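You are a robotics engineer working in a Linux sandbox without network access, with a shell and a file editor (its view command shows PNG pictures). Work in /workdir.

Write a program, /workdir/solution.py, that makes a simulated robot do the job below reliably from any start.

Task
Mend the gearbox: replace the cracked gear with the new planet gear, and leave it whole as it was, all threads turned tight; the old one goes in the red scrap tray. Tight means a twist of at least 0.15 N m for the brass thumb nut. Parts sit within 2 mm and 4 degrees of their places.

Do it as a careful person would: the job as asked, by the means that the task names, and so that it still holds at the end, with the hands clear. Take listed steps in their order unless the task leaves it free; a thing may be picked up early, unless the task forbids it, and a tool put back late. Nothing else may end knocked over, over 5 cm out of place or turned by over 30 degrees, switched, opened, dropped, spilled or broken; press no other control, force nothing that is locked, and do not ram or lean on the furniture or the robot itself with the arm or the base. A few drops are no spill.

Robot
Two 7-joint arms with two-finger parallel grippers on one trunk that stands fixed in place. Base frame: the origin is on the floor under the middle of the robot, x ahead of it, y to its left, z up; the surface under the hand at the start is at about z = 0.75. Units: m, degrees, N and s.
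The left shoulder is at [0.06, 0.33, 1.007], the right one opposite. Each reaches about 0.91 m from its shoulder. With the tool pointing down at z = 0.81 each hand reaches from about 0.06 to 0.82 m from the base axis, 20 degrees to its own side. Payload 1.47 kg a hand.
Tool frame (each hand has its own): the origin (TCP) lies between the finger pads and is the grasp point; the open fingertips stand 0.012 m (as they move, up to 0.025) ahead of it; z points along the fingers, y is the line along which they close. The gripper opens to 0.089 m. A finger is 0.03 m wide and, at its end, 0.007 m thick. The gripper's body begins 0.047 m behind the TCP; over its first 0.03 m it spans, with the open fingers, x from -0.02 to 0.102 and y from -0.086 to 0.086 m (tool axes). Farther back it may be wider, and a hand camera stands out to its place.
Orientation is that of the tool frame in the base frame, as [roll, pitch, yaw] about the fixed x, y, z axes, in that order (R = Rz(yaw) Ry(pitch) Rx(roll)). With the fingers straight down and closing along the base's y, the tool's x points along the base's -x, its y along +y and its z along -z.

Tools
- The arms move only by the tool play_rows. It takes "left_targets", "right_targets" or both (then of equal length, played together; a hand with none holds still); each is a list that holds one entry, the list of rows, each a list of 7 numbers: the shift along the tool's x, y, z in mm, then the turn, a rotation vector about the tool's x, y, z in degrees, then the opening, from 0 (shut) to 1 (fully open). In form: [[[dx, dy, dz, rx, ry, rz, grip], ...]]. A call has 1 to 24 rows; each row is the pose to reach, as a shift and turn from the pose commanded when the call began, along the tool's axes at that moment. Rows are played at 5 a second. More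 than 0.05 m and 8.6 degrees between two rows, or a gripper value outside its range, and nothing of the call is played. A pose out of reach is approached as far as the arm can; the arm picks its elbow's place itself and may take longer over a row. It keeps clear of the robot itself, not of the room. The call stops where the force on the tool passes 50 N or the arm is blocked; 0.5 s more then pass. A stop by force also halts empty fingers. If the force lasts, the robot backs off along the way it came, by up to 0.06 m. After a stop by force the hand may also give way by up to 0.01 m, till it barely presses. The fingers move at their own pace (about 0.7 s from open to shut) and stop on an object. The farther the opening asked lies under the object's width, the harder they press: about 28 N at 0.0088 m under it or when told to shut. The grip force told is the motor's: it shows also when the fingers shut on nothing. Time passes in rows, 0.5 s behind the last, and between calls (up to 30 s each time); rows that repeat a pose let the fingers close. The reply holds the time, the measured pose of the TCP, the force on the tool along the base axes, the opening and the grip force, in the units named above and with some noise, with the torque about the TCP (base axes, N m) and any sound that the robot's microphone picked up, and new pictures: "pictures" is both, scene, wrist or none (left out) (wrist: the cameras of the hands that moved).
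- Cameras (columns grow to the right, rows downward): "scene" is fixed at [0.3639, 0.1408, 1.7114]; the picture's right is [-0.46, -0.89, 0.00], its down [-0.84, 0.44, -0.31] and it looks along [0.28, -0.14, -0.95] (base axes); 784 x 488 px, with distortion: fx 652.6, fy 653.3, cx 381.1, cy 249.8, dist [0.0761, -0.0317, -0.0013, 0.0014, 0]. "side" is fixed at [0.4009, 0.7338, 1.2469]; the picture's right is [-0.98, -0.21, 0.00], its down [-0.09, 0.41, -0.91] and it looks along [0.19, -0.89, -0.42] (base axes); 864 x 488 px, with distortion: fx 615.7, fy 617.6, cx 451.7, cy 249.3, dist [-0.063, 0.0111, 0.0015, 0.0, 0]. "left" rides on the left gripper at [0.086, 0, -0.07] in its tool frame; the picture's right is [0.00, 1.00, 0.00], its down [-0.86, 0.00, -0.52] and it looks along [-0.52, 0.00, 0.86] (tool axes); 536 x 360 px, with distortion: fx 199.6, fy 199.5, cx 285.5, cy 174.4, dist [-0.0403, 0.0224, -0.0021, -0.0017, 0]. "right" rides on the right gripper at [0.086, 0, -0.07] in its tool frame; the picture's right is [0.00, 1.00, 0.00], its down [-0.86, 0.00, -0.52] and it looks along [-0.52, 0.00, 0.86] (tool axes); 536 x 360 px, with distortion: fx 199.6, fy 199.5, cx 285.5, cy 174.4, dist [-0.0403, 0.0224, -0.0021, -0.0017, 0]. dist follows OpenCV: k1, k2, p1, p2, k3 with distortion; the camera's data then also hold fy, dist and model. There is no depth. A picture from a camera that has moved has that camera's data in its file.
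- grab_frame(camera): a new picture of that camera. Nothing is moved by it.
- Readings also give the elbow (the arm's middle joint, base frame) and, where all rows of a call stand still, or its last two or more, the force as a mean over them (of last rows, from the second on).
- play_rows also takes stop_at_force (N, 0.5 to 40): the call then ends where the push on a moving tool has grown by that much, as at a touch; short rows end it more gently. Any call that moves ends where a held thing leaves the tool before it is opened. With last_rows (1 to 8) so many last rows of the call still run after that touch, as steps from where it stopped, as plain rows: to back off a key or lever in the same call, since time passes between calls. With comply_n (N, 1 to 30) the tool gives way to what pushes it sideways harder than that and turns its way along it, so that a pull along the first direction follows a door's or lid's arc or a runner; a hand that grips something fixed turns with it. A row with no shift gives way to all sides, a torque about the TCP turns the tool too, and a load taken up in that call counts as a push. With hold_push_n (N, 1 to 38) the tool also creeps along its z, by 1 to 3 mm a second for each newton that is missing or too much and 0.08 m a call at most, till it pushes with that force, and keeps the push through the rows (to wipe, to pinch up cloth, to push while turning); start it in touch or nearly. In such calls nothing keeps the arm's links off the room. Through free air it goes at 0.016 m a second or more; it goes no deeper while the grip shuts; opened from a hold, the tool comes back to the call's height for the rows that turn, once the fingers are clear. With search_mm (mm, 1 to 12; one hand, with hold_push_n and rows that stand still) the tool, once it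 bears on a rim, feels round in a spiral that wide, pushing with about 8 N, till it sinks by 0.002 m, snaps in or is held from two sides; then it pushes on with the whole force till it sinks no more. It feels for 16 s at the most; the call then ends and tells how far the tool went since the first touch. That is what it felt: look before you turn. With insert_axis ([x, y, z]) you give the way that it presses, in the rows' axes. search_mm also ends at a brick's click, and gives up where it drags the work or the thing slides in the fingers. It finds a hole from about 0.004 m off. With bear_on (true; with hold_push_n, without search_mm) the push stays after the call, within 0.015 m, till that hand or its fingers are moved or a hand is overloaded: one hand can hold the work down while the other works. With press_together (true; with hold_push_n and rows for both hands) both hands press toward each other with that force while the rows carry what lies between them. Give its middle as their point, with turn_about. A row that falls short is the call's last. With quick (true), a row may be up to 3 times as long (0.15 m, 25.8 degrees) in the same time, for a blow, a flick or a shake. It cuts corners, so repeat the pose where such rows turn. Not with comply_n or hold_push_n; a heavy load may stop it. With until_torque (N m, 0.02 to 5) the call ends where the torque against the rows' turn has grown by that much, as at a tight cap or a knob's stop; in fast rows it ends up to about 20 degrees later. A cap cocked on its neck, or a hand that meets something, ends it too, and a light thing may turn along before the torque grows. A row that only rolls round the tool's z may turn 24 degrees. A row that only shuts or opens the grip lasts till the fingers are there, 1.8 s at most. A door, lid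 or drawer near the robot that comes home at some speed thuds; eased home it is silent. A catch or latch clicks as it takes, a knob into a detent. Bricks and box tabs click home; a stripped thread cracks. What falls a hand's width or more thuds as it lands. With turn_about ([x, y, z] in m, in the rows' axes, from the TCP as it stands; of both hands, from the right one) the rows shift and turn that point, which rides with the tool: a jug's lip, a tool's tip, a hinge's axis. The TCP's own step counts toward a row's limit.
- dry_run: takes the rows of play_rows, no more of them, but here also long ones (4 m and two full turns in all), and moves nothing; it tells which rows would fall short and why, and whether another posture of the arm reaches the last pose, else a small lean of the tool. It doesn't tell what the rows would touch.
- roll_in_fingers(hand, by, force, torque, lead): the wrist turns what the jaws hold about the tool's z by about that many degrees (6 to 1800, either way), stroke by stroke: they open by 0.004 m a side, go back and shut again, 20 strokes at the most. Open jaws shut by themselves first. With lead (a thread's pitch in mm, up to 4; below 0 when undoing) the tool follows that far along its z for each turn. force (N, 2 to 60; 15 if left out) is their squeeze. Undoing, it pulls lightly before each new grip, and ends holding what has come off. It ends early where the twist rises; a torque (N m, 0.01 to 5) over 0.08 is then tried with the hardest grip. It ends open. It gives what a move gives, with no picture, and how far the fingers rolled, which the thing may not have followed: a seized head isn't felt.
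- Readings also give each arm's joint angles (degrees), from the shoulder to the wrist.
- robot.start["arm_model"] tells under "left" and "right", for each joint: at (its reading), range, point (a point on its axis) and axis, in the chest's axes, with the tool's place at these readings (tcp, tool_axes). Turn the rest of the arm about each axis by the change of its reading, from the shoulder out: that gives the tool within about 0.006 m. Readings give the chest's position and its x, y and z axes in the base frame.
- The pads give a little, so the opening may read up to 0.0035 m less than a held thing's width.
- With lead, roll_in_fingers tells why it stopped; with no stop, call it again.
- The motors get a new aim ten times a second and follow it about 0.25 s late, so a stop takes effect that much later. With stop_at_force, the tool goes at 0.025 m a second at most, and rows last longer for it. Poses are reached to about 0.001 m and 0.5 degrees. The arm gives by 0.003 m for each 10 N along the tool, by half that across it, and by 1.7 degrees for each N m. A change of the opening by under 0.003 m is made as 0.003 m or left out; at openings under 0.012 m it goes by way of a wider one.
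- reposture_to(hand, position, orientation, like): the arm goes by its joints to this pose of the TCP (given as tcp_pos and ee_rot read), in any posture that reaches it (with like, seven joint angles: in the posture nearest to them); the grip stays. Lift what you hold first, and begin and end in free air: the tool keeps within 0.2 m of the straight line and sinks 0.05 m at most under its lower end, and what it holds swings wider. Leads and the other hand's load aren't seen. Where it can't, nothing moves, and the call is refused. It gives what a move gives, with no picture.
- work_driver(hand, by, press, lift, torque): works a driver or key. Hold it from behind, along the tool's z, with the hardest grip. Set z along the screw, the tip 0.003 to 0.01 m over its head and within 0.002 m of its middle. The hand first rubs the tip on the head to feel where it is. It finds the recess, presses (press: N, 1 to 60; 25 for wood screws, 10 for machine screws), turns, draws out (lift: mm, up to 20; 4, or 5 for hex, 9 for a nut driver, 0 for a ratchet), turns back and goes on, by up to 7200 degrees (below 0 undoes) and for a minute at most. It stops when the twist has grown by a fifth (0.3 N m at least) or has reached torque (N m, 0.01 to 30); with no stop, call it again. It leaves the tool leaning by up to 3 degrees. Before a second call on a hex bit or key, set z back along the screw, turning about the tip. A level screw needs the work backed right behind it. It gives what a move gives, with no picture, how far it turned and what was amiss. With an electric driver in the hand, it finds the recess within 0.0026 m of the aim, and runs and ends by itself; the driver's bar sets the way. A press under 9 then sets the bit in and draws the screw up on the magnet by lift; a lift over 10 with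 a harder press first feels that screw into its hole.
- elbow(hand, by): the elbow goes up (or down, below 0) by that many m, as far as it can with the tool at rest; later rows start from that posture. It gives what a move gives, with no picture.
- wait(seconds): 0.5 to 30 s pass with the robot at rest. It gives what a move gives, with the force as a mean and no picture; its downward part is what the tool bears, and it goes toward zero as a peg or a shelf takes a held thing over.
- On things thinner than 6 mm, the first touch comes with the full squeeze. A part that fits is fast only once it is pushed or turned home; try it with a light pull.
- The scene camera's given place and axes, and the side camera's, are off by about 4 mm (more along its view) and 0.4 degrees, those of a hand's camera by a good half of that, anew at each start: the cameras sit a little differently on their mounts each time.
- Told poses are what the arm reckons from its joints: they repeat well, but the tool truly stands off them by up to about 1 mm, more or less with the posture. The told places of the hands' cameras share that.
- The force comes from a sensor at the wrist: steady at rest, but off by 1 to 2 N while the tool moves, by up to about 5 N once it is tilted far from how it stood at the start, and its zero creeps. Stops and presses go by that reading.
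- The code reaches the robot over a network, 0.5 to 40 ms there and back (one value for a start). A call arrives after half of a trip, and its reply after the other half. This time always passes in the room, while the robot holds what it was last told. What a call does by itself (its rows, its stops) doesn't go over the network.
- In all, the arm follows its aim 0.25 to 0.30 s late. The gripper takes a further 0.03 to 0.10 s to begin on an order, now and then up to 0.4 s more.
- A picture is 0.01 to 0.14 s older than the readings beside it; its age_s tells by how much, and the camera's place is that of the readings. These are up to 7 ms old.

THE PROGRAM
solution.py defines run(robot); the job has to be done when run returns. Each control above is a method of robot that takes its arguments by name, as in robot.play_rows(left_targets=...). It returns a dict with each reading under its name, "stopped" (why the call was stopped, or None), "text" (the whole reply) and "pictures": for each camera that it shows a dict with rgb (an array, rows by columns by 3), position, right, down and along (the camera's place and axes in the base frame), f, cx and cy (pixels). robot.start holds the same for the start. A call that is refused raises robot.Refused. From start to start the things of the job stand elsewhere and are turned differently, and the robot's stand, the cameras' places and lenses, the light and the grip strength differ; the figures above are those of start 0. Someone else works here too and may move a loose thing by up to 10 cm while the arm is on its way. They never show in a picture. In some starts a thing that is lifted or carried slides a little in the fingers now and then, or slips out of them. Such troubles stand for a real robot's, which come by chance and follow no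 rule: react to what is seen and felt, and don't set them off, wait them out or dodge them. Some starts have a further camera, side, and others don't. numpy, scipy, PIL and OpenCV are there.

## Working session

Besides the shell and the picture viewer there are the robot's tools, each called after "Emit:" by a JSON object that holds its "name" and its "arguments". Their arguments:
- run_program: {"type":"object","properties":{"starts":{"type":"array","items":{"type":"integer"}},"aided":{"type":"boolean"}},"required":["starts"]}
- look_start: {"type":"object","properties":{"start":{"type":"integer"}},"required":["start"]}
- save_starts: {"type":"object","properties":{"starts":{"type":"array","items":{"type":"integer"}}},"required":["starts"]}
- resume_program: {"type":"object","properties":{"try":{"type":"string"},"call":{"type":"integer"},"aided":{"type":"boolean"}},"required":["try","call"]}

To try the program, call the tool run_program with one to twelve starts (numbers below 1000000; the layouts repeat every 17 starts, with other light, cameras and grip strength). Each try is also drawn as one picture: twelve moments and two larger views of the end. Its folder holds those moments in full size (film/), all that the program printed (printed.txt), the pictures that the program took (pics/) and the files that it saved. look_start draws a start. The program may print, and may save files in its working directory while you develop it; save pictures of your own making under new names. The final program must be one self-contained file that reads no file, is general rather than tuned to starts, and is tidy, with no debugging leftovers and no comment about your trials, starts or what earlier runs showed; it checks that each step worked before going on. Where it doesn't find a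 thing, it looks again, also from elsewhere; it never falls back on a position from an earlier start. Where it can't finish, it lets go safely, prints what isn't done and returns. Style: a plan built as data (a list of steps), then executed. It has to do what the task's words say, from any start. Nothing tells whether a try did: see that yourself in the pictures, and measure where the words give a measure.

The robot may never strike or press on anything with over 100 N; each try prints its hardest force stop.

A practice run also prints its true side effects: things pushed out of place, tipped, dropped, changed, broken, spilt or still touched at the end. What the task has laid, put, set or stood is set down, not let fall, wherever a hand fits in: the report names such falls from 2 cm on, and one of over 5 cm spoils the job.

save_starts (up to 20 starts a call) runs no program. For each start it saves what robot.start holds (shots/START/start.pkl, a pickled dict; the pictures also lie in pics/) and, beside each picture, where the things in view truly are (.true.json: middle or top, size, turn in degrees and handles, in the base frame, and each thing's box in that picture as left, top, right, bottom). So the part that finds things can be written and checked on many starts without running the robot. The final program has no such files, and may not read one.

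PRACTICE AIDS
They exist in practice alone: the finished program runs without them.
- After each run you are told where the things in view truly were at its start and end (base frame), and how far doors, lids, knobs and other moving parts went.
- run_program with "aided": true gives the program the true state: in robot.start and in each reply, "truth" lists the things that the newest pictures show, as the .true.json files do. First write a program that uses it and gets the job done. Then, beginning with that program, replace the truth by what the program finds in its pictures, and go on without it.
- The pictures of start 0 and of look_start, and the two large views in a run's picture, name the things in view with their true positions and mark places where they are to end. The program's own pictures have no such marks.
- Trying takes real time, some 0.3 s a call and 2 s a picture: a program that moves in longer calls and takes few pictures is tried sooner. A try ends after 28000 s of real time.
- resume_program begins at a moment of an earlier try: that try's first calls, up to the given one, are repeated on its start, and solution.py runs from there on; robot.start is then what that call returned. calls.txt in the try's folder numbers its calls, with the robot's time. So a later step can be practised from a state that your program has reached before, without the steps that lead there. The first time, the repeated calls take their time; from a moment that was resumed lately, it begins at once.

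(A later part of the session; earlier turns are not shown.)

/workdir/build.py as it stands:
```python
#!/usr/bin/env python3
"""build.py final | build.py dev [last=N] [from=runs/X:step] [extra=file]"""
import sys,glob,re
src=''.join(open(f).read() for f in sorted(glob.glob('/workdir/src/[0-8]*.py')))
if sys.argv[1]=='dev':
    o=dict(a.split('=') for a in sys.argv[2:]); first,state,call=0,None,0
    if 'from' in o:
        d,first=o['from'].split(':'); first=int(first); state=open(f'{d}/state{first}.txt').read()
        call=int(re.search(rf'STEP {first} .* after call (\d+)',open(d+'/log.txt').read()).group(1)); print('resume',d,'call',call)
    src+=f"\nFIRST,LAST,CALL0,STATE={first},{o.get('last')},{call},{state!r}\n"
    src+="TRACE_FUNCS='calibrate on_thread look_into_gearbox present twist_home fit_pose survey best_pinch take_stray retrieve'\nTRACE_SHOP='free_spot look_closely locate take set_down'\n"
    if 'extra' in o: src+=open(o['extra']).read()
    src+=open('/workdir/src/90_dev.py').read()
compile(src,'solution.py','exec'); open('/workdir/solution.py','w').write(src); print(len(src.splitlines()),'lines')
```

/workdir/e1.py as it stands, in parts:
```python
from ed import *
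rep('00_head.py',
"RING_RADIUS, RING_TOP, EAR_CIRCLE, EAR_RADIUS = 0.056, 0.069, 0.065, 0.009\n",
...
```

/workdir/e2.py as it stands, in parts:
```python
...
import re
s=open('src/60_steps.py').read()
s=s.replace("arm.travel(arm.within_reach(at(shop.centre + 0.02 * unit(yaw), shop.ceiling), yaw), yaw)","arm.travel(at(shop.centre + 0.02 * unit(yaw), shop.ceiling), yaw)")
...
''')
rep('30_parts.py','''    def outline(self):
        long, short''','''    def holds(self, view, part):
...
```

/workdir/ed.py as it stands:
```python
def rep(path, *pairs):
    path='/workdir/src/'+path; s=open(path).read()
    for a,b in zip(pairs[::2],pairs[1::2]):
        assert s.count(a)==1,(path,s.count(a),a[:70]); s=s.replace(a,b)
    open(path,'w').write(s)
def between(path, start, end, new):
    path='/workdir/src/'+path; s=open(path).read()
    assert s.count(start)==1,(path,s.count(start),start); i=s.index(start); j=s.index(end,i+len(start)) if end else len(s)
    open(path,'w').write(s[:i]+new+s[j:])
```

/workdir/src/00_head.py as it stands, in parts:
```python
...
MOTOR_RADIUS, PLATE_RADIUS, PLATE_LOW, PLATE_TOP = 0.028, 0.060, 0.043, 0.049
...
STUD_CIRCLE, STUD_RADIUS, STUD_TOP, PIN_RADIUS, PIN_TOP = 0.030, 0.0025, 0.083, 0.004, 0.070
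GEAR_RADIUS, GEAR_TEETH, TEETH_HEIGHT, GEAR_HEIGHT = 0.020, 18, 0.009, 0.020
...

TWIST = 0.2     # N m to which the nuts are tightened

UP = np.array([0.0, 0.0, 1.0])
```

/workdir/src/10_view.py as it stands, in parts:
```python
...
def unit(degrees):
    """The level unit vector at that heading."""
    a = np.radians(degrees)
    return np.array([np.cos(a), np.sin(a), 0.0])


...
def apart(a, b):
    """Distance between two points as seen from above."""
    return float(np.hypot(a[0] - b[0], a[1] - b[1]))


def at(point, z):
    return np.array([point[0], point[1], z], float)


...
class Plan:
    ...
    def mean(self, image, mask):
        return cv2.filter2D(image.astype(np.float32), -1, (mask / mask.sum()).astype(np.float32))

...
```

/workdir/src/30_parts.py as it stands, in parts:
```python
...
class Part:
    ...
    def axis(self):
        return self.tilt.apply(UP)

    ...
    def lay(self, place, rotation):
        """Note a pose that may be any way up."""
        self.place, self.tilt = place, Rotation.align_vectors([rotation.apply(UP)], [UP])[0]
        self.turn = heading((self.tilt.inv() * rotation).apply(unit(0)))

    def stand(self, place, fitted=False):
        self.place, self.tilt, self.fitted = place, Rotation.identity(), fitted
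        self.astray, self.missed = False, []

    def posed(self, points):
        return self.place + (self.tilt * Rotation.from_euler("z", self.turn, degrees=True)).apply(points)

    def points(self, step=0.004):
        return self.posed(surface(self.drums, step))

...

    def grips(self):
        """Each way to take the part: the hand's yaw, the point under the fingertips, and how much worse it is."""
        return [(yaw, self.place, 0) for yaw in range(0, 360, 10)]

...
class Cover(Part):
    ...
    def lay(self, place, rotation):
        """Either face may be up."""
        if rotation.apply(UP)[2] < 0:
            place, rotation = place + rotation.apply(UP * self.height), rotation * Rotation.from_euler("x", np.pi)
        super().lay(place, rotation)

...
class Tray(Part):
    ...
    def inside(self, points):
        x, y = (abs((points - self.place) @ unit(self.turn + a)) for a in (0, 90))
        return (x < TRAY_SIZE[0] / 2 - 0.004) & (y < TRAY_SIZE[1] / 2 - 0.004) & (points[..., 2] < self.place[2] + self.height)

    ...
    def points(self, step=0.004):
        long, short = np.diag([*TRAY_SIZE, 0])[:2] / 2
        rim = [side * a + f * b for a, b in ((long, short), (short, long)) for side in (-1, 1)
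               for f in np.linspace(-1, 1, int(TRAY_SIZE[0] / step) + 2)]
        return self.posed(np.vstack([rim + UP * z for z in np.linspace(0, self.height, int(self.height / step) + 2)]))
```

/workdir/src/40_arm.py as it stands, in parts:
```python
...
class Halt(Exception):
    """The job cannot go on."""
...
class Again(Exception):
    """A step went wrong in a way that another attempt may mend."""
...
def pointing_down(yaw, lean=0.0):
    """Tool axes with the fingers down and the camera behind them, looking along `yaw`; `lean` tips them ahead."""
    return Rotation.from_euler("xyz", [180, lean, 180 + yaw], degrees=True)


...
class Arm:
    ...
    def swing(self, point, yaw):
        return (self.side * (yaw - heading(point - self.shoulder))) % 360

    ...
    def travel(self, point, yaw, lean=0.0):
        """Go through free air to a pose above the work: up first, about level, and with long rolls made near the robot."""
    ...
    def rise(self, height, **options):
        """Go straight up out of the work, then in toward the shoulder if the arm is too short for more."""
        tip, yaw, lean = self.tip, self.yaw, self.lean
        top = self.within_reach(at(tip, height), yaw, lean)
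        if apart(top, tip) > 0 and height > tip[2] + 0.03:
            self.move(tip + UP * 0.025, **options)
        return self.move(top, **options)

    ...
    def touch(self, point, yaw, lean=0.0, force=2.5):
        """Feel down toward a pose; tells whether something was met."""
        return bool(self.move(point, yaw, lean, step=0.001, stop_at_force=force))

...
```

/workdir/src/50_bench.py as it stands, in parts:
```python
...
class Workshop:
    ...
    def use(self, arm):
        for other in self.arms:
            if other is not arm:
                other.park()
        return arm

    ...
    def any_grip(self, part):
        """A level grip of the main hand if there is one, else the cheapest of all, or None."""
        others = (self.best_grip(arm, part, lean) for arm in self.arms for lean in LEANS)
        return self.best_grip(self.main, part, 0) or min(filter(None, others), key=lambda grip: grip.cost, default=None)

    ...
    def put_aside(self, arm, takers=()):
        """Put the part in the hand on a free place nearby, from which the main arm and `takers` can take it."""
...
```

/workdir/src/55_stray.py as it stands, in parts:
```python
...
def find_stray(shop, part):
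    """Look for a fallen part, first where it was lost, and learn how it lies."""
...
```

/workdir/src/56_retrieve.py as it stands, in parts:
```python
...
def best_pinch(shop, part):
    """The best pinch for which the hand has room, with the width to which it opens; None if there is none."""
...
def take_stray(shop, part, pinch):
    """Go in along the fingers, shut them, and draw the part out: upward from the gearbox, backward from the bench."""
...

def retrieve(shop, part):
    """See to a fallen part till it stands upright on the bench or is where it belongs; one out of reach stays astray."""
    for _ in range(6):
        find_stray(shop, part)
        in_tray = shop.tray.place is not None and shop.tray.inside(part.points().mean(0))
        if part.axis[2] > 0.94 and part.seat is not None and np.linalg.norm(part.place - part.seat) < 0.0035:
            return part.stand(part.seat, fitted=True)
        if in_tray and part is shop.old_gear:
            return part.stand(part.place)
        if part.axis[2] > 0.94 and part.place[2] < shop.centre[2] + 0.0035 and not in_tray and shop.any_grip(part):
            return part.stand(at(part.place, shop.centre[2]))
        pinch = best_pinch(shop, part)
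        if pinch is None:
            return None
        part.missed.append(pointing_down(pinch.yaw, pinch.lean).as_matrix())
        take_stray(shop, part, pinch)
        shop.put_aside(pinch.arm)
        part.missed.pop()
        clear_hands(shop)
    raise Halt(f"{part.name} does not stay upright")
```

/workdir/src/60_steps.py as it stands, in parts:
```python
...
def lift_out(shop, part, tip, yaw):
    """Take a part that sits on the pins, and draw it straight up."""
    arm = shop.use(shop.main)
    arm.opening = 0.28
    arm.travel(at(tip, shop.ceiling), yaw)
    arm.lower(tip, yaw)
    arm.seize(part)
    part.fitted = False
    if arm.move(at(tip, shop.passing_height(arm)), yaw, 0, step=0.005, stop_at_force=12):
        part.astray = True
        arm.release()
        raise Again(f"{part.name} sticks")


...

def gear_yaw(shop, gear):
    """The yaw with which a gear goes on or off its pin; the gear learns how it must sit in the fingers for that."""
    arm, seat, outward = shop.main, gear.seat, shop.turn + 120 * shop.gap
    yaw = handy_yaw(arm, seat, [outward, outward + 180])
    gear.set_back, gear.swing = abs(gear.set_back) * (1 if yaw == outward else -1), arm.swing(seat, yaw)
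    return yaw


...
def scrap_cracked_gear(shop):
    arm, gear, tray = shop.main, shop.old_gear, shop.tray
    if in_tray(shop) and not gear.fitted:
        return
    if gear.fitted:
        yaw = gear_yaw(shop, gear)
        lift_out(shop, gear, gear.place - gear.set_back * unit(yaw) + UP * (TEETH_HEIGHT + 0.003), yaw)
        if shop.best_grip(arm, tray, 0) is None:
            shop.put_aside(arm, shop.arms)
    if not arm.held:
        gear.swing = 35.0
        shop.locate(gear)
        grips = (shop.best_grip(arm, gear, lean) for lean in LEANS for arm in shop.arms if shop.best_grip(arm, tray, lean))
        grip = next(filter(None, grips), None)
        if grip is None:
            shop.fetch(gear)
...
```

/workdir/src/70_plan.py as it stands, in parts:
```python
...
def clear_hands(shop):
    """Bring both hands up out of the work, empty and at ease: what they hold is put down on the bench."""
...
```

```bash
cd /workdir && ./ev.py 017
```

```text
== runs/017_start2
 275[7] PRINT trying again: the cover slipped out of the fingers
  fit (2.007,[527.2 230.1 751.5],axis[-0.01 0. 1. ]) | true gearbox [526, 231, 756] -81/0
 387[10] INJECTED drop of the new gear at [571.8 -23.6 851.2] row 4
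  fit (0.74,[569.2 28.5 822.3],axis[0.05 0.04 1. ]) | true planet  [569, 30, 832] 142/0
 433[10]  best_pinch(,new gear) = (18.32,left,[569.8 24.1 834.7],89.15,0,0.03248) [3.1s]
  fit (1.151,[517.7 -51.5 751.7],axis[6.93e-04 3.22e-02 9.99e-01]) | true planet  [517, -51, 762] 136/0
 524[11] INJECTED drop of the cover at [552.6 234.8 843.7] row 4
  fit (1.066,[525.1 117.7 805.2],axis[ 0.75 -0.48 -0.45]) | true gearbox [528, 116, 804] -131/64
 569[11]  best_pinch(,cover) = (29.7,left,[504.6 70.4 802.1],147.6,-60,0.02271) [2.7s]
  fit (2.043,[579.7 300. 759.3],axis[ 0. -0. -1.]) | true gearbox [579, 301, 756] -115/0
 798[14] INJECTED drop of the third nut at [487.4 9.2 754.9] row 0
  fit (1.337,[488.4 8.7 751.4],axis[-0.06 0.05 1. ]) | true brass t [487, 10, 759] -114/0
 918[16] PRINT the gearbox is mended
== runs/017_start4
 129[4] PRINT trying again: the first nut slipped out of the fingers
  fit (1.363,[687.1 62.2 752. ],axis[-0.02 0.04 1. ]) | true brass t [687, 63, 759] -78/0
 344[9] INJECTED drop of the cracked gear at [621.9 2.9 854. ] row 4
  fit (1.124,[468.7 30.5 752. ],axis[-0.02 -0. 1. ]) | true cracked [469, 30, 760] -125/0
 454[10] INJECTED drop of the new gear at [ 582.2 -101.7 764.8] row 3
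  fit (1.138,[ 576.5 -110. 752.8],axis[-0.02 -0.05 1. ]) | true planet  [577, -110, 762] 165/0
 623[13] INJECTED drop of the second nut at [535.5 40.9 755.2] row 3
  fit (1.346,[537.2 39.7 751.7],axis[0. 0. 1.]) | true brass t [537, 40, 759] -76/0
 735[14] INJECTED drop of the third nut at [524.7 -68.5 755.1] row 4
  fit (1.3,[525.8 -69.9 751.9],axis[-0.03 0.02 1. ]) | true brass t [525, -70, 759] -128/0
 858[16] PRINT the gearbox is mended
== runs/017_start6
 342[10] INJECTED drop of the new gear at [571.9 103.5 850.8] row 0
  fit (0.6213,[570.2 105. 805. ],axis[ 0.37 -0.34 0.87]) | true planet  [571, 106, 811] 170/0
 371[10]  best_pinch(,new gear) = None [8.8s]
 376[10] PRINT stopped: no hand can get at the new gear; not done: fit the new gear, put the cover back, screw on nut 1 and tighten it, screw on nut 2 and tigh
== runs/017_start9
 271[7] INJECTED drop of the cover at [611.8 80.1 843.9] row 1
  fit (1.586,[552.8 77. 829.6],axis[ 7.80e-05 -9.13e-04 -1.00e+00]) | true gearbox [553, 77, 825] -90/0
 316[7]  best_pinch(,cover) = (20.13,left,[501.3 73.3 820.6],94.88,0,0.023) [8.4s]
  fit (1.346,[385.2 79.4 751.5],axis[0. 0. 1.]) | true gearbox [385, 80, 754] -100/0
 381[9] INJECTED drop of the cracked gear at [572.9 103.4 812.9] row 6
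  fit (0.5445,[572.3 105.9 805.8],axis[ 0.3 -0.43 0.85]) | true cracked [571, 106, 811] 131/0
 408[9]  best_pinch(,cracked gear) = (37.16,left,[586.3 90.2 821.8],135.3,-15,0.02063) [7.2s]
 416[9]  take_stray(,cracked gear,(37.16,left,[586.3 90.2 821.8],135.3,-15,0.02063)) !! Again('the fingers did not get hold of the cracked gear')
 417[9]  retrieve(,cracked gear) !! Again('the fingers did not get hold of the cracked gear')
 418[9] PRINT trying again: the fingers did not get hold of the cracked gear
  fit (0.5587,[571.4 106.2 802.4],axis[ 0.04 -0.12 0.99]) | true cracked [571, 106, 811] 125/0
 495[10] INJECTED drop of the new gear at [581. 185.5 764. ] row 1
  fit (0.9908,[580.8 188.7 752.3],axis[-0.02 0.06 1. ]) | true planet  [581, 190, 762] -17/0
 572[11] INJECTED drop of the cover at [410.7 74.5 752.1] row 4
  fit (1.348,[391.8 75.2 751.3],axis[-2.98e-04 9.36e-04 1.00e+00]) | true gearbox [392, 75, 754] -101/0
 709[13] INJECTED drop of the second nut at [484.3 149.8 854.6] row 1
  fit (1.148,[527.6 165.5 767.1],axis[ 0. -0.08 -1. ]) | true brass t [527, 166, 759] 38/180
 753[13]  best_pinch(,second nut) = (106.3,left,[534.8 167.5 766.5],201.1,-60,0.03852) [0.2s]
  fit (0.9801,[482.9 190.4 763. ],axis[-0.9 -0.44 -0.03]) | true brass t [476, 188, 764] 114/90
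 803[13]  best_pinch(,second nut) = (26.37,left,[474.8 186.4 761. ],26.39,30,0.0378) [0.2s]
  fit (1.296,[475.8 187.3 752. ],axis[-0.08 0.07 0.99]) | true brass t [475, 189, 759] 11/0
 1011[16] PRINT the gearbox is mended
== runs/017_start10
 265[6] INJECTED drop of the third nut at [571.5 5.7 841.1] row 1
  fit (0.869,[554.6 29.1 820.4],axis[-0.53 0.05 -0.84]) | true brass t [550, 28, 813] 170/151
 310[6]  best_pinch(,third nut) = None [8.0s]
  fit (0.8665,[554.3 29.2 820.1],axis[-0.56 0.06 -0.83]) | true brass t [550, 28, 813] 170/151
 336[7]  best_pinch(,third nut) = None [7.4s]
 344[7] INJECTED drop of the cover at [612.6 31.4 844.7] row 2
  fit (0.8859,[546.3 30.3 805.5],axis[ 0.55 -0.12 0.83]) | true brass t [550, 28, 813] 170/151
 371[7]  best_pinch(,third nut) = None [7.8s]
  fit (1.17,[567.6 104.4 808.2],axis[ 0.61 -0.74 -0.28]) | true gearbox [570, 101, 807] -70/74
 413[7]  best_pinch(,cover) = (48.93,left,[550.6 108.5 774.9],299.1,30,0.0329) [20.0s]
  fit (2.062,[523.2 180.5 761. ],axis[-3.94e-04 -4.80e-03 -1.00e+00]) | true gearbox [522, 180, 756] -115/0
  fit (0.9913,[545.7 31.4 805.9],axis[ 0.61 -0.16 0.78]) | true brass t [550, 28, 813] 170/150
 486[8]  best_pinch(,third nut) = (63.06,left,[563. 30.9 822.2],185.4,-45,0.02671) [6.1s]
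  fit (1.153,[425.6 52.2 766.4],axis[-0. -0.01 -1. ]) | true brass t [425, 52, 757] 96/180
 537[8]  best_pinch(,third nut) = (115.5,left,[428.9 60.2 767.5],247.6,-60,0.03782) [0.2s]
  fit (0.791,[411.6 21.5 762.6],axis[-0.49 0.87 0.02]) | true brass t [407, 28, 762] 26/90
 586[8]  best_pinch(,third nut) = (26.38,left,[407.2 29.3 761.1],299.2,30,0.0378) [0.1s]
  fit (1.271,[436.7 41.5 751.5],axis[0.02 0. 1. ]) | true brass t [436, 41, 757] -8/0
 654[9] INJECTED drop of the cracked gear at [572.6 54.6 813.1] row 2
  fit (0.5627,[571.8 55.8 806.5],axis[ 0.39 -0.37 0.84]) | true cracked [571, 56, 811] 128/0
 683[9]  best_pinch(,cracked gear) = (36.05,left,[587.1 41. 822.3],136.1,-15,0.02046) [7.0s]
 691[9]  take_stray(,cracked gear,(36.05,left,[587.1 41. 822.3],136.1,-15,0.02046)) !! Again('the fingers did not get hold of the cracked gear')
 692[9]  retrieve(,cracked gear) !! Again('the fingers did not get hold of the cracked gear')
 693[9] PRINT trying again: the fingers did not get hold of the cracked gear
  fit (0.5634,[571.3 57.7 806.1],axis[ 0.3 -0.46 0.84]) | true cracked [571, 56, 811] 124/0
 718[9]  best_pinch(,cracked gear) = None [8.5s]
 738[9] PRINT stopped: no hand can get at the cracked gear; not done: put the cracked gear in the tray, fit the new gear, put the cover back, screw on nut 1 a
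== runs/017_start13
 297[9] INJECTED drop of the cracked gear at [572. 2.9 812.8] row 8
  fit (0.5488,[570.6 5.1 805.9],axis[ 0.3 -0.46 0.84]) | true cracked [571, 6, 811] 130/0
 324[9]  best_pinch(,cracked gear) = None [8.4s]
 343[9] PRINT stopped: no hand can get at the cracked gear; not done: put the cracked gear in the tray, fit the new gear, put the cover back, screw on nut 1 a
== runs/017_start15
 303[9] INJECTED drop of the cracked gear at [572.8 103.1 812.8] row 1
  fit (0.5588,[570.9 106.4 801.7],axis[-0.03 -0.08 1. ]) | true cracked [571, 106, 811] 131/0
 420[10] INJECTED drop of the new gear at [571.8 102.3 850.3] row 0
  fit (0.7544,[571.3 101.2 816.8],axis[-0.09 0.53 -0.84]) | true planet  [571, 106, 821] -118/0
 447[10]  best_pinch(,new gear) = None [8.5s]
 452[10] PRINT stopped: no hand can get at the new gear; not done: fit the new gear, put the cover back, screw on nut 1 and tighten it, screw on nut 2 and tigh
== runs/017_start16
 299[9] INJECTED drop of the cracked gear at [572.3 104. 852.2] row 4
  fit (0.972,[568.8 -50.4 772.4],axis[ 0.35 0.49 -0.79]) | true cracked [573, -47, 766] 112/134
 344[9]  best_pinch(,cracked gear) = (115.9,left,[561. -50.6 765.4],194.5,10,0.04409) [2.1s]
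 354[9]  take_stray(,cracked gear,(115.9,left,[561. -50.6 765.4],194.5,10,0.04409)) !! Again('the cracked gear sticks')
 355[9]  retrieve(,cracked gear) !! Again('the cracked gear sticks')
 356[9] PRINT trying again: the cracked gear sticks
  fit (0.419,[576. -51.7 771.1],axis[-0.25 0.97 0.05]) | true cracked [574, -44, 772] 78/90
 382[9]  best_pinch(,cracked gear) = (45.31,left,[569.4 -26.3 768.7],284.6,5,0.02987) [1.4s]
  fit (1.166,[430.3 -12.1 751.4],axis[ 0. -0.02 1. ]) | true cracked [430, -13, 760] 135/0
 494[10] INJECTED drop of the new gear at [529.8 -54.8 851.8] row 6
  fit (0.8973,[571.1 101.9 816.4],axis[-0.13 0.5 -0.85]) | true planet  [571, 106, 821] -145/0
 522[10]  best_pinch(,new gear) = None [8.0s]
 527[10] PRINT stopped: no hand can get at the new gear; not done: fit the new gear, put the cover back, screw on nut 1 and tighten it, screw on nut 2 and tigh
```

```bash
cd /workdir && cat > e.py <<'E'
from ed import *
rep('30_parts.py',
'''    def grips(self):
        yaws = self.turn - self.mesh''','''    def on_pin(self):
        """Whether it lies so close to its stud that the stud must pass through its bore."""
        disc = self.posed(UP * TEETH_HEIGHT / 2)
        return self.seat is not None and apart(disc, self.seat) < 0.006 and disc[2] < self.seat[2] + STUD_TOP - PLATE_TOP

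    def grips(self):
        yaws = self.turn - self.mesh''')
rep('56_retrieve.py',
'''def retrieve(shop, part):''','''def settle_gear(shop, gear):
    """Feel how far a gear has slid down its pin; one that has not reached the plate is taken out again."""
    arm, (tip, yaw) = shop.use(shop.main), hub_grip(shop, gear)
    arm.opening = PIN_OPENING
    arm.travel(at(tip, shop.ceiling), yaw)
    if not arm.touch(tip - UP * 0.008, yaw):
        raise Again(f"{gear.name} is not on its pin")
    height = arm.lowest - TEETH_HEIGHT - gear.seat[2]
    arm.rise(shop.ceiling)
    if height < 0.002:
        return gear.stand(gear.seat, fitted=True)
    gear.stand(gear.seat + UP * height)
    gear.astray = True
    lift_out(shop, gear, tip + UP * height, yaw)
    return shop.put_aside(arm)


def retrieve(shop, part):''',
'''        if part.axis[2] > 0.94 and part.seat is not None''','''        if isinstance(part, Gear) and part.on_pin():
            settle_gear(shop, part)
            if part.fitted:
                return None
            continue
        if part.axis[2] > 0.94 and part.seat is not None''')
rep('60_steps.py',
'''def gear_yaw(shop, gear):
    """The yaw with which a gear goes on or off its pin; the gear learns how it must sit in the fingers for that."""''',
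'''def hub_grip(shop, gear):
    """Fingertips and yaw for a gear that is down on its pin; the gear learns how it must sit in the fingers for that."""''',
'''arm.swing(seat, yaw)
    return yaw
''','''arm.swing(seat, yaw)
    return seat - gear.set_back * unit(yaw) + UP * (TEETH_HEIGHT + 0.003), yaw
''',
'''        yaw = gear_yaw(shop, gear)
        lift_out(shop, gear, gear.place - gear.set_back * unit(yaw) + UP * (TEETH_HEIGHT + 0.003), yaw)
''','''        lift_out(shop, gear, *hub_grip(shop, gear))
''',
'''    yaw = gear_yaw(shop, gear)
    shop.fetch''','''    _, yaw = hub_grip(shop, gear)
    shop.fetch''',
'''    arm.opening = 0.28
''','''    arm.opening = PIN_OPENING
''')
rep('00_head.py','''TWIST = 0.2     # N m to which the nuts are tightened
''','''TWIST = 0.2         # N m to which the nuts are tightened
PIN_OPENING = 0.28  # how far the fingers open for a part that sits on the pins
''')
E
python3 e.py && grep -n "gear_yaw" src/*.py; sed -n 60,125p src/56_retrieve.py
```

```text
    arm.travel(at(tip + 0.04 * back, shop.ceiling + 0.02), yaw, lean)
    arm.lower(tip + 0.04 * back, yaw, lean)
    arm.move(tip + 0.008 * back, yaw, lean, step=0.01, stop_at_force=4)
    if arm.touch(tip, yaw, lean, force=3):
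        arm.move(arm.tip + 0.001 * back, yaw, lean)
    arm.seize(part, 0.004, width - 0.001)
    if arm.move(arm.tip + 0.04 * (UP if tip[2] > shop.centre[2] + PLATE_TOP else back), yaw, lean, step=0.005, stop_at_force=12):
        arm.release()
        raise Again(f"{part.name} sticks")


def settle_gear(shop, gear):
    """Feel how far a gear has slid down its pin; one that has not reached the plate is taken out again."""
    arm, (tip, yaw) = shop.use(shop.main), hub_grip(shop, gear)
    arm.opening = PIN_OPENING
    arm.travel(at(tip, shop.ceiling), yaw)
    if not arm.touch(tip - UP * 0.008, yaw):
        raise Again(f"{gear.name} is not on its pin")
    height = arm.lowest - TEETH_HEIGHT - gear.seat[2]
    arm.rise(shop.ceiling)
    if height < 0.002:
        return gear.stand(gear.seat, fitted=True)
    gear.stand(gear.seat + UP * height)
    gear.astray = True
    lift_out(shop, gear, tip + UP * height, yaw)
    return shop.put_aside(arm)


def retrieve(shop, part):
    """See to a fallen part till it stands upright on the bench or is where it belongs; one out of reach stays astray."""
    for _ in range(6):
        find_stray(shop, part)
        in_tray = shop.tray.place is not None and shop.tray.inside(part.points().mean(0))
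        if isinstance(part, Gear) and part.on_pin():
            settle_gear(shop, part)
            if part.fitted:
                return None
            continue
        if part.axis[2] > 0.94 and part.seat is not None and np.linalg.norm(part.place - part.seat) < 0.0035:
            return part.stand(part.seat, fitted=True)
        if in_tray and part is shop.old_gear:
            return part.stand(part.place)
        if part.axis[2] > 0.94 and part.place[2] < shop.centre[2] + 0.0035 and not in_tray and shop.any_grip(part):
            return part.stand(at(part.place, shop.centre[2]))
        pinch = best_pinch(shop, part)
        if pinch is None:
            return None
        part.missed.append(pointing_down(pinch.yaw, pinch.lean).as_matrix())
        take_stray(shop, part, pinch)
        shop.put_aside(pinch.arm)
        part.missed.pop()
        clear_hands(shop)
    raise Halt(f"{part.name} does not stay upright")
```

```bash
cd /workdir && cat > e.py <<'E'
from ed import *
rep('56_retrieve.py',
'''        return gear.stand(gear.seat, fitted=True)
    gear.stand(gear.seat + UP * height)
    gear.astray = True
    lift_out(shop, gear, tip + UP * height, yaw)
    return shop.put_aside(arm)
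''','''        gear.stand(gear.seat, fitted=True)
    else:
        gear.lay(gear.seat + UP * height, Rotation.identity())
        lift_out(shop, gear, tip + UP * height, yaw)
        shop.put_aside(arm)
''')
between('56_retrieve.py','def retrieve(shop, part):',None,'''def retrieve(shop, part):
    """See to a fallen part till it stands upright on the bench or is where it belongs; one out of reach stays astray."""
    for _ in range(6):
        find_stray(shop, part)
        upright = part.axis[2] > 0.94
        in_tray = shop.tray.place is not None and shop.tray.inside(part.points().mean(0))
        if isinstance(part, Gear) and part.on_pin():
            settle_gear(shop, part)
        elif upright and part.seat is not None and np.linalg.norm(part.place - part.seat) < 0.0035:
            part.stand(part.seat, fitted=True)
        elif in_tray and part is shop.old_gear:
            part.stand(part.place)
        elif upright and part.place[2] < shop.centre[2] + 0.0035 and not in_tray and shop.any_grip(part):
            part.stand(at(part.place, shop.centre[2]))
        else:
            pinch = best_pinch(shop, part)
            if pinch is None:
                return
            part.missed.append(pointing_down(pinch.yaw, pinch.lean).as_matrix())
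            take_stray(shop, part, pinch)
            shop.put_aside(pinch.arm)
            part.missed.pop()
        if not part.astray:
            return
        clear_hands(shop)
    raise Halt(f"{part.name} does not stay upright")
''')
E
python3 e.py && sed -i 's/twist_home fit_pose/twist_home settle_gear fit_pose/' build.py && ./build.py dev extra=x_drop.py
```

```text
1875 lines
```

Emit:
{"name": "run_program", "arguments": {"starts": [6,10,13,15,16,7,12,14], "aided": true}}

```text
start 6: the program ran to its end; ended at 1580 s after 858 calls; force stops 0; side effects: none; picture: runs/018_start6/film.png
truly, at the start (base frame, m): sun gear middle [0.586, 0.08, 0.811], turned -90.0 degrees; planet gear middle [0.616, 0.08, 0.811], turned 10.0 degrees; planet gear middle [0.551, -0.126, 0.762], turned 149.0 degrees; planet gear middle [0.571, 0.054, 0.811], turned -110.0 degrees; ring gear middle [0.586, 0.08, 0.811], turned -90.0 degrees; gearbox cover middle [0.586, 0.08, 0.826], turned -90.0 degrees; brass thumb nut middle [0.616, 0.08, 0.837], turned -90.0 degrees; brass thumb nut middle [0.571, 0.106, 0.837], turned -90.0 degrees; brass thumb nut middle [0.571, 0.054, 0.837], turned -90.0 degrees; cracked gear middle [0.571, 0.106, 0.811], turned 130.0 degrees; scrap top [0.69, 0.083, 0.756], turned 80.0 degrees; nozzle case middle [0.471, 0.415, 0.773], turned -90.0 degrees; glue stick middle [0.561, 0.415, 0.793], turned -90.0 degrees; red scrap tray middle [0.69, 0.083, 0.763], turned 80.0 degrees; grease pot middle [0.471, 0.495, 0.771], turned -90.0 degrees; cleaner bottle middle [0.561, 0.495, 0.8], turned -90.0 degrees
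truly, at the end (base frame, m): sun gear middle [0.586, 0.08, 0.811], turned -89.0 degrees; planet gear middle [0.616, 0.08, 0.811], turned 10.0 degrees; planet gear middle [0.571, 0.106, 0.811], turned 169.0 degrees; planet gear middle [0.571, 0.054, 0.811], turned -110.0 degrees; ring gear middle [0.586, 0.08, 0.811], turned -90.0 degrees; gearbox cover middle [0.586, 0.08, 0.826], turned -90.0 degrees; brass thumb nut middle [0.616, 0.08, 0.837], turned -27.0 degrees; brass thumb nut middle [0.571, 0.106, 0.837], turned -37.0 degrees; brass thumb nut middle [0.571, 0.054, 0.837], turned -165.0 degrees; cracked gear middle [0.692, 0.081, 0.766], turned -144.0 degrees; scrap top [0.69, 0.083, 0.756], turned 80.0 degrees; glue stick middle [0.561, 0.415, 0.793], turned -90.0 degrees
trying again: the third nut slipped out of the fingers
trying again: the cracked gear slipped out of the fingers
trying again: the new gear slipped out of the fingers
trying again: the cover slipped out of the fingers
trying again: the third nut slipped out of the fingers
the gearbox is mended
t=1580 calls=858 right elbow min -0.3801

start 10: the program ran to its end; ended at 1490 s after 815 calls; force stops 0; side effects: none; picture: runs/018_start10/film.png
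truly, at the start (base frame, m): sun gear middle [0.586, 0.03, 0.811], turned -90.0 degrees; planet gear middle [0.616, 0.03, 0.811], turned 10.0 degrees; planet gear middle [0.516, -0.05, 0.762], turned 154.0 degrees; planet gear middle [0.571, 0.004, 0.811], turned -110.0 degrees; ring gear middle [0.586, 0.03, 0.811], turned -90.0 degrees; gearbox cover middle [0.586, 0.03, 0.826], turned -90.0 degrees; brass thumb nut middle [0.616, 0.03, 0.837], turned -90.0 degrees; brass thumb nut middle [0.571, 0.056, 0.837], turned -90.0 degrees; brass thumb nut middle [0.571, 0.004, 0.837], turned -90.0 degrees; cracked gear middle [0.571, 0.056, 0.811], turned 130.0 degrees; scrap top [0.695, 0.026, 0.756], turned 145.0 degrees; nozzle case middle [0.471, 0.365, 0.773], turned -90.0 degrees; glue stick middle [0.561, 0.365, 0.793], turned -90.0 degrees; grease pot middle [0.471, 0.445, 0.771], turned -90.0 degrees; cleaner bottle middle [0.561, 0.445, 0.8], turned -90.0 degrees; red scrap tray middle [0.695, 0.026, 0.763], turned 145.0 degrees
truly, at the end (base frame, m): sun gear middle [0.586, 0.03, 0.811], turned -88.0 degrees; planet gear middle [0.616, 0.03, 0.811], turned 8.0 degrees; planet gear middle [0.571, 0.056, 0.811], turned -132.0 degrees; planet gear middle [0.571, 0.005, 0.811], turned -110.0 degrees; ring gear middle [0.586, 0.031, 0.811], turned -90.0 degrees; gearbox cover middle [0.586, 0.03, 0.826], turned 150.0 degrees; brass thumb nut middle [0.616, 0.03, 0.837], turned -6.0 degrees; brass thumb nut middle [0.571, 0.056, 0.837], turned -44.0 degrees; brass thumb nut middle [0.571, 0.004, 0.837], turned -31.0 degrees; cracked gear middle [0.696, 0.026, 0.766], turned 41.0 degrees; scrap top [0.695, 0.026, 0.756], turned 145.0 degrees; nozzle case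 middle [0.471, 0.365, 0.773], turned -90.0 degrees; glue stick middle [0.561, 0.365, 0.793], turned -90.0 degrees
trying again: the cover slipped out of the fingers
trying again: the cracked gear slipped out of the fingers
trying again: the new gear slipped out of the fingers
trying again: the cover slipped out of the fingers
trying again: the cover does not go down on the studs
trying again: the third nut slipped out of the fingers
the gearbox is mended
t=1490 calls=815 right elbow min -0.386

start 13: the program ran to its end; ended at 968 s after 555 calls; force stops 0; side effects: none; picture: runs/018_start13/film.png
truly, at the start (base frame, m): sun gear middle [0.586, -0.02, 0.811], turned -90.0 degrees; planet gear middle [0.616, -0.02, 0.811], turned 10.0 degrees; planet gear middle [0.426, -0.091, 0.76], turned 101.0 degrees; planet gear middle [0.571, -0.046, 0.811], turned -110.0 degrees; ring gear middle [0.586, -0.02, 0.811], turned -90.0 degrees; gearbox cover middle [0.586, -0.02, 0.826], turned -90.0 degrees; brass thumb nut middle [0.616, -0.02, 0.837], turned -90.0 degrees; brass thumb nut middle [0.571, 0.006, 0.837], turned -90.0 degrees; brass thumb nut middle [0.571, -0.046, 0.837], turned -90.0 degrees; cracked gear middle [0.571, 0.006, 0.811], turned 130.0 degrees; scrap top [0.543, 0.101, 0.756], turned -17.0 degrees; nozzle case middle [0.471, 0.315, 0.773], turned -90.0 degrees; glue stick middle [0.561, 0.315, 0.793], turned -90.0 degrees; red scrap tray middle [0.543, 0.101, 0.763], turned -17.0 degrees; grease pot middle [0.471, 0.395, 0.771], turned -90.0 degrees; cleaner bottle middle [0.561, 0.395, 0.8], turned -90.0 degrees
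truly, at the end (base frame, m): sun gear middle [0.586, -0.02, 0.811], turned -90.0 degrees; planet gear middle [0.616, -0.02, 0.811], turned 10.0 degrees; planet gear middle [0.571, 0.006, 0.811], turned 110.0 degrees; planet gear middle [0.571, -0.046, 0.811], turned -110.0 degrees; ring gear middle [0.586, -0.02, 0.811], turned -90.0 degrees; gearbox cover middle [0.586, -0.02, 0.826], turned -90.0 degrees; brass thumb nut middle [0.616, -0.02, 0.837], turned 11.0 degrees; brass thumb nut middle [0.571, 0.006, 0.837], turned 86.0 degrees; brass thumb nut middle [0.571, -0.046, 0.837], turned -23.0 degrees; cracked gear middle [0.544, 0.099, 0.766], turned 96.0 degrees; scrap top [0.543, 0.101, 0.756], turned -17.0 degrees; nozzle case middle [0.471, 0.315, 0.773], turned -90.0 degrees; glue stick middle [0.561, 0.315, 0.793], turned -90.0 degrees; grease pot middle [0.471, 0.395, 0.771], turned -90.0 degrees; cleaner bottle middle [0.561, 0.395, 0.8], turned -90.0 degrees
trying again: the cracked gear slipped out of the fingers
trying again: the cover slipped out of the fingers
trying again: the second nut slipped out of the fingers
the gearbox is mended
t=968 calls=555 right elbow min -0.447

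start 15: the program ran to its end; ended at 1178 s after 646 calls; force stops 0; side effects: none; picture: runs/018_start15/film.png
truly, at the start (base frame, m): sun gear middle [0.586, 0.08, 0.811], turned -90.0 degrees; planet gear middle [0.616, 0.08, 0.811], turned 10.0 degrees; planet gear middle [0.532, -0.181, 0.762], turned -137.0 degrees; planet gear middle [0.571, 0.054, 0.811], turned -110.0 degrees; ring gear middle [0.586, 0.08, 0.811], turned -90.0 degrees; gearbox cover middle [0.586, 0.08, 0.826], turned -90.0 degrees; brass thumb nut middle [0.616, 0.08, 0.837], turned -90.0 degrees; brass thumb nut middle [0.571, 0.106, 0.837], turned -90.0 degrees; brass thumb nut middle [0.571, 0.054, 0.837], turned -90.0 degrees; cracked gear middle [0.571, 0.106, 0.811], turned 130.0 degrees; scrap top [0.705, -0.014, 0.756], turned -99.0 degrees; red scrap tray middle [0.705, -0.014, 0.763], turned -99.0 degrees; nozzle case middle [0.471, 0.415, 0.773], turned -90.0 degrees
truly, at the end (base frame, m): sun gear middle [0.586, 0.08, 0.811], turned -92.0 degrees; planet gear middle [0.616, 0.08, 0.811], turned 11.0 degrees; planet gear middle [0.571, 0.106, 0.811], turned -108.0 degrees; planet gear middle [0.571, 0.054, 0.811], turned -111.0 degrees; ring gear middle [0.586, 0.081, 0.811], turned -90.0 degrees; gearbox cover middle [0.586, 0.08, 0.826], turned -90.0 degrees; brass thumb nut middle [0.616, 0.08, 0.837], turned -8.0 degrees; brass thumb nut middle [0.571, 0.106, 0.837], turned -39.0 degrees; brass thumb nut middle [0.571, 0.054, 0.837], turned -69.0 degrees; cracked gear middle [0.7, -0.014, 0.766], turned 101.0 degrees; scrap top [0.705, -0.014, 0.756], turned -99.0 degrees
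trying again: the cracked gear slipped out of the fingers
trying again: the fingers did not get hold of the cracked gear
trying again: the new gear slipped out of the fingers
trying again: the third nut slipped out of the fingers
the gearbox is mended
t=1178 calls=646 right elbow min -0.3711

start 16: the program ran to its end; ended at 1261 s after 643 calls; force stops 0; side effects: none; picture: runs/018_start16/film.png
truly, at the start (base frame, m): sun gear middle [0.586, 0.08, 0.811], turned -90.0 degrees; planet gear middle [0.616, 0.08, 0.811], turned 10.0 degrees; planet gear middle [0.534, -0.052, 0.762], turned -134.0 degrees; planet gear middle [0.571, 0.054, 0.811], turned -110.0 degrees; ring gear middle [0.586, 0.08, 0.811], turned -90.0 degrees; gearbox cover middle [0.586, 0.08, 0.826], turned -90.0 degrees; brass thumb nut middle [0.616, 0.08, 0.837], turned -90.0 degrees; brass thumb nut middle [0.571, 0.106, 0.837], turned -90.0 degrees; brass thumb nut middle [0.571, 0.054, 0.837], turned -90.0 degrees; cracked gear middle [0.571, 0.106, 0.811], turned 130.0 degrees; scrap top [0.636, -0.097, 0.756], turned -8.0 degrees; nozzle case middle [0.471, 0.415, 0.773], turned -90.0 degrees
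truly, at the end (base frame, m): sun gear middle [0.586, 0.08, 0.811], turned -90.0 degrees; planet gear middle [0.616, 0.08, 0.811], turned 10.0 degrees; planet gear middle [0.534, -0.052, 0.762], turned -134.0 degrees; planet gear middle [0.571, 0.054, 0.811], turned -110.0 degrees; ring gear middle [0.586, 0.08, 0.811], turned -90.0 degrees; gearbox cover middle [0.526, 0.23, 0.756], turned -80.0 degrees; brass thumb nut middle [0.636, 0.199, 0.759], turned -110.0 degrees; brass thumb nut middle [0.486, 0.141, 0.759], turned -81.0 degrees; brass thumb nut middle [0.485, 0.01, 0.759], turned -116.0 degrees; cracked gear middle [0.424, 0.062, 0.76], turned 160.0 degrees; scrap top [0.636, -0.097, 0.756], turned -8.0 degrees; glue stick middle [0.561, 0.415, 0.793], turned -90.0 degrees
trying again: the second nut slipped out of the fingers
trying again: the cracked gear slipped out of the fingers
trying again: the fingers did not get hold of the cracked gear
stopped: the cracked gear does not stay upright; not done: put the cracked gear in the tray, fit the new gear,
t=1261 calls=643 right elbow min -0.377

start 7: the program ran to its end; ended at 1402 s after 762 calls; force stops 0; side effects: none; picture: runs/018_start7/film.png
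truly, at the start (base frame, m): sun gear middle [0.636, 0.03, 0.811], turned -90.0 degrees; planet gear middle [0.666, 0.03, 0.811], turned 10.0 degrees; planet gear middle [0.749, -0.088, 0.762], turned -171.0 degrees; planet gear middle [0.621, 0.004, 0.811], turned -110.0 degrees; ring gear middle [0.636, 0.03, 0.811], turned -90.0 degrees; gearbox cover middle [0.636, 0.03, 0.826], turned -90.0 degrees; brass thumb nut middle [0.666, 0.03, 0.837], turned -90.0 degrees; brass thumb nut middle [0.621, 0.056, 0.837], turned -90.0 degrees; brass thumb nut middle [0.621, 0.004, 0.837], turned -90.0 degrees; cracked gear middle [0.621, 0.056, 0.811], turned 130.0 degrees; scrap top [0.62, -0.134, 0.756], turned 148.0 degrees; nozzle case middle [0.521, 0.365, 0.773], turned -90.0 degrees; glue stick middle [0.611, 0.365, 0.793], turned -90.0 degrees; grease pot middle [0.521, 0.445, 0.771], turned -90.0 degrees; red scrap tray middle [0.62, -0.134, 0.763], turned 148.0 degrees; cleaner bottle middle [0.611, 0.445, 0.8], turned -90.0 degrees
truly, at the end (base frame, m): sun gear middle [0.636, 0.03, 0.811], turned -89.0 degrees; planet gear middle [0.666, 0.03, 0.811], turned 10.0 degrees; planet gear middle [0.621, 0.056, 0.811], turned -130.0 degrees; planet gear middle [0.621, 0.004, 0.811], turned -110.0 degrees; ring gear middle [0.636, 0.03, 0.811], turned -90.0 degrees; gearbox cover middle [0.636, 0.03, 0.826], turned -90.0 degrees; brass thumb nut middle [0.666, 0.03, 0.837], turned -11.0 degrees; brass thumb nut middle [0.621, 0.056, 0.837], turned -42.0 degrees; brass thumb nut middle [0.621, 0.004, 0.837], turned -152.0 degrees; cracked gear middle [0.613, -0.137, 0.766], turned -94.0 degrees; scrap top [0.62, -0.134, 0.756], turned 148.0 degrees; nozzle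 case middle [0.521, 0.365, 0.773], turned -90.0 degrees; glue stick middle [0.611, 0.365, 0.793], turned -90.0 degrees; grease pot middle [0.521, 0.445, 0.771], turned -90.0 degrees; cleaner bottle middle [0.611, 0.445, 0.8], turned -90.0 degrees
trying again: the third nut slipped out of the fingers
trying again: the fingers did not get hold of the third nut
trying again: the cracked gear slipped out of the fingers
trying again: the new gear slipped out of the fingers
trying again: the cover slipped out of the fingers
the gearbox is mended
t=1402 calls=762 right elbow min -0.407

start 12: the program ran to its end; ended at 1168 s after 644 calls; force stops 0; side effects: none; picture: runs/018_start12/film.png
truly, at the start (base frame, m): sun gear middle [0.636, 0.03, 0.811], turned -90.0 degrees; planet gear middle [0.666, 0.03, 0.811], turned 10.0 degrees; planet gear middle [0.728, 0.054, 0.762], turned 176.0 degrees; planet gear middle [0.621, 0.004, 0.811], turned -110.0 degrees; ring gear middle [0.636, 0.03, 0.811], turned -90.0 degrees; gearbox cover middle [0.636, 0.03, 0.826], turned -90.0 degrees; brass thumb nut middle [0.666, 0.03, 0.837], turned -90.0 degrees; brass thumb nut middle [0.621, 0.056, 0.837], turned -90.0 degrees; brass thumb nut middle [0.621, 0.004, 0.837], turned -90.0 degrees; cracked gear middle [0.621, 0.056, 0.811], turned 130.0 degrees; scrap top [0.679, -0.125, 0.756], turned -153.0 degrees; nozzle case middle [0.521, 0.365, 0.773], turned -90.0 degrees; glue stick middle [0.611, 0.365, 0.793], turned -90.0 degrees; red scrap tray middle [0.679, -0.125, 0.763], turned -153.0 degrees; grease pot middle [0.521, 0.445, 0.771], turned -90.0 degrees; cleaner bottle middle [0.611, 0.445, 0.8], turned -90.0 degrees
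truly, at the end (base frame, m): sun gear middle [0.636, 0.03, 0.811], turned -90.0 degrees; planet gear middle [0.666, 0.03, 0.811], turned 10.0 degrees; planet gear middle [0.621, 0.056, 0.811], turned 89.0 degrees; planet gear middle [0.621, 0.004, 0.811], turned -110.0 degrees; ring gear middle [0.636, 0.031, 0.811], turned -90.0 degrees; gearbox cover middle [0.636, 0.03, 0.826], turned -90.0 degrees; brass thumb nut middle [0.666, 0.03, 0.837], turned -12.0 degrees; brass thumb nut middle [0.621, 0.056, 0.837], turned -38.0 degrees; brass thumb nut middle [0.621, 0.004, 0.837], turned -155.0 degrees; cracked gear middle [0.68, -0.127, 0.766], turned 65.0 degrees; scrap top [0.679, -0.125, 0.756], turned -153.0 degrees; nozzle case middle [0.521, 0.365, 0.773], turned -90.0 degrees; glue stick middle [0.611, 0.365, 0.793], turned -90.0 degrees; grease pot middle [0.521, 0.445, 0.771], turned -90.0 degrees; cleaner bottle middle [0.611, 0.445, 0.8], turned -90.0 degrees
trying again: the third nut slipped out of the fingers
trying again: the cracked gear slipped out of the fingers
trying again: the fingers did not get hold of the new gear
trying again: the third nut slipped out of the fingers
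trying again: the third nut slipped out of the fingers
the gearbox is mended
t=1168 calls=644 right elbow min -0.415

start 14: the program ran to its end; ended at 1350 s after 762 calls; force stops 0; side effects: none; picture: runs/018_start14/film.png
truly, at the start (base frame, m): sun gear middle [0.686, 0.08, 0.811], turned -90.0 degrees; planet gear middle [0.716, 0.08, 0.811], turned 10.0 degrees; planet gear middle [0.641, 0.215, 0.762], turned 39.0 degrees; planet gear middle [0.671, 0.054, 0.811], turned -110.0 degrees; ring gear middle [0.686, 0.08, 0.811], turned -90.0 degrees; gearbox cover middle [0.686, 0.08, 0.826], turned -90.0 degrees; brass thumb nut middle [0.716, 0.08, 0.837], turned -90.0 degrees; brass thumb nut middle [0.671, 0.106, 0.837], turned -90.0 degrees; brass thumb nut middle [0.671, 0.054, 0.837], turned -90.0 degrees; cracked gear middle [0.671, 0.106, 0.811], turned 130.0 degrees; scrap top [0.683, -0.119, 0.756], turned 150.0 degrees; nozzle case middle [0.571, 0.415, 0.773], turned -90.0 degrees; glue stick middle [0.661, 0.415, 0.793], turned -90.0 degrees; grease pot middle [0.571, 0.495, 0.771], turned -90.0 degrees; cleaner bottle middle [0.661, 0.495, 0.8], turned -90.0 degrees
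truly, at the end (base frame, m): sun gear middle [0.686, 0.08, 0.811], turned -91.0 degrees; planet gear middle [0.716, 0.08, 0.811], turned 13.0 degrees; planet gear middle [0.671, 0.106, 0.811], turned 150.0 degrees; planet gear middle [0.671, 0.054, 0.811], turned -109.0 degrees; ring gear middle [0.686, 0.081, 0.811], turned -89.0 degrees; gearbox cover middle [0.686, 0.08, 0.826], turned -90.0 degrees; brass thumb nut middle [0.716, 0.08, 0.837], turned 22.0 degrees; brass thumb nut middle [0.671, 0.106, 0.837], turned -20.0 degrees; brass thumb nut middle [0.709, 0.052, 0.812], turned -133.0 degrees; cracked gear middle [0.679, -0.12, 0.766], turned 11.0 degrees; scrap top [0.683, -0.119, 0.756], turned 150.0 degrees; nozzle case middle [0.571, 0.415, 0.773], turned -90.0 degrees
trying again: the first nut slipped out of the fingers
trying again: the cracked gear slipped out of the fingers
trying again: the new gear slipped out of the fingers
trying again: the new gear does not go down on its pin
trying again: the first nut slipped out of the fingers
trying again: the third nut slipped out of the fingers
trying again: the fingers did not get hold of the third nut
trying again: the fingers did not get hold of the third nut
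trying again: the fingers did not get hold of the third nut
trying again: the fingers did not get hold of the third nut
trying again: the fingers did not get hold of the third nut
trying again: the fingers did not get hold of the third nut
trying again: the fingers did not get hold of the third nut
stopped: the fingers did not get hold of the third nut; not done: screw on nut 3 and tighten it, look the work
t=1350 calls=762 right elbow min -0.3571
```

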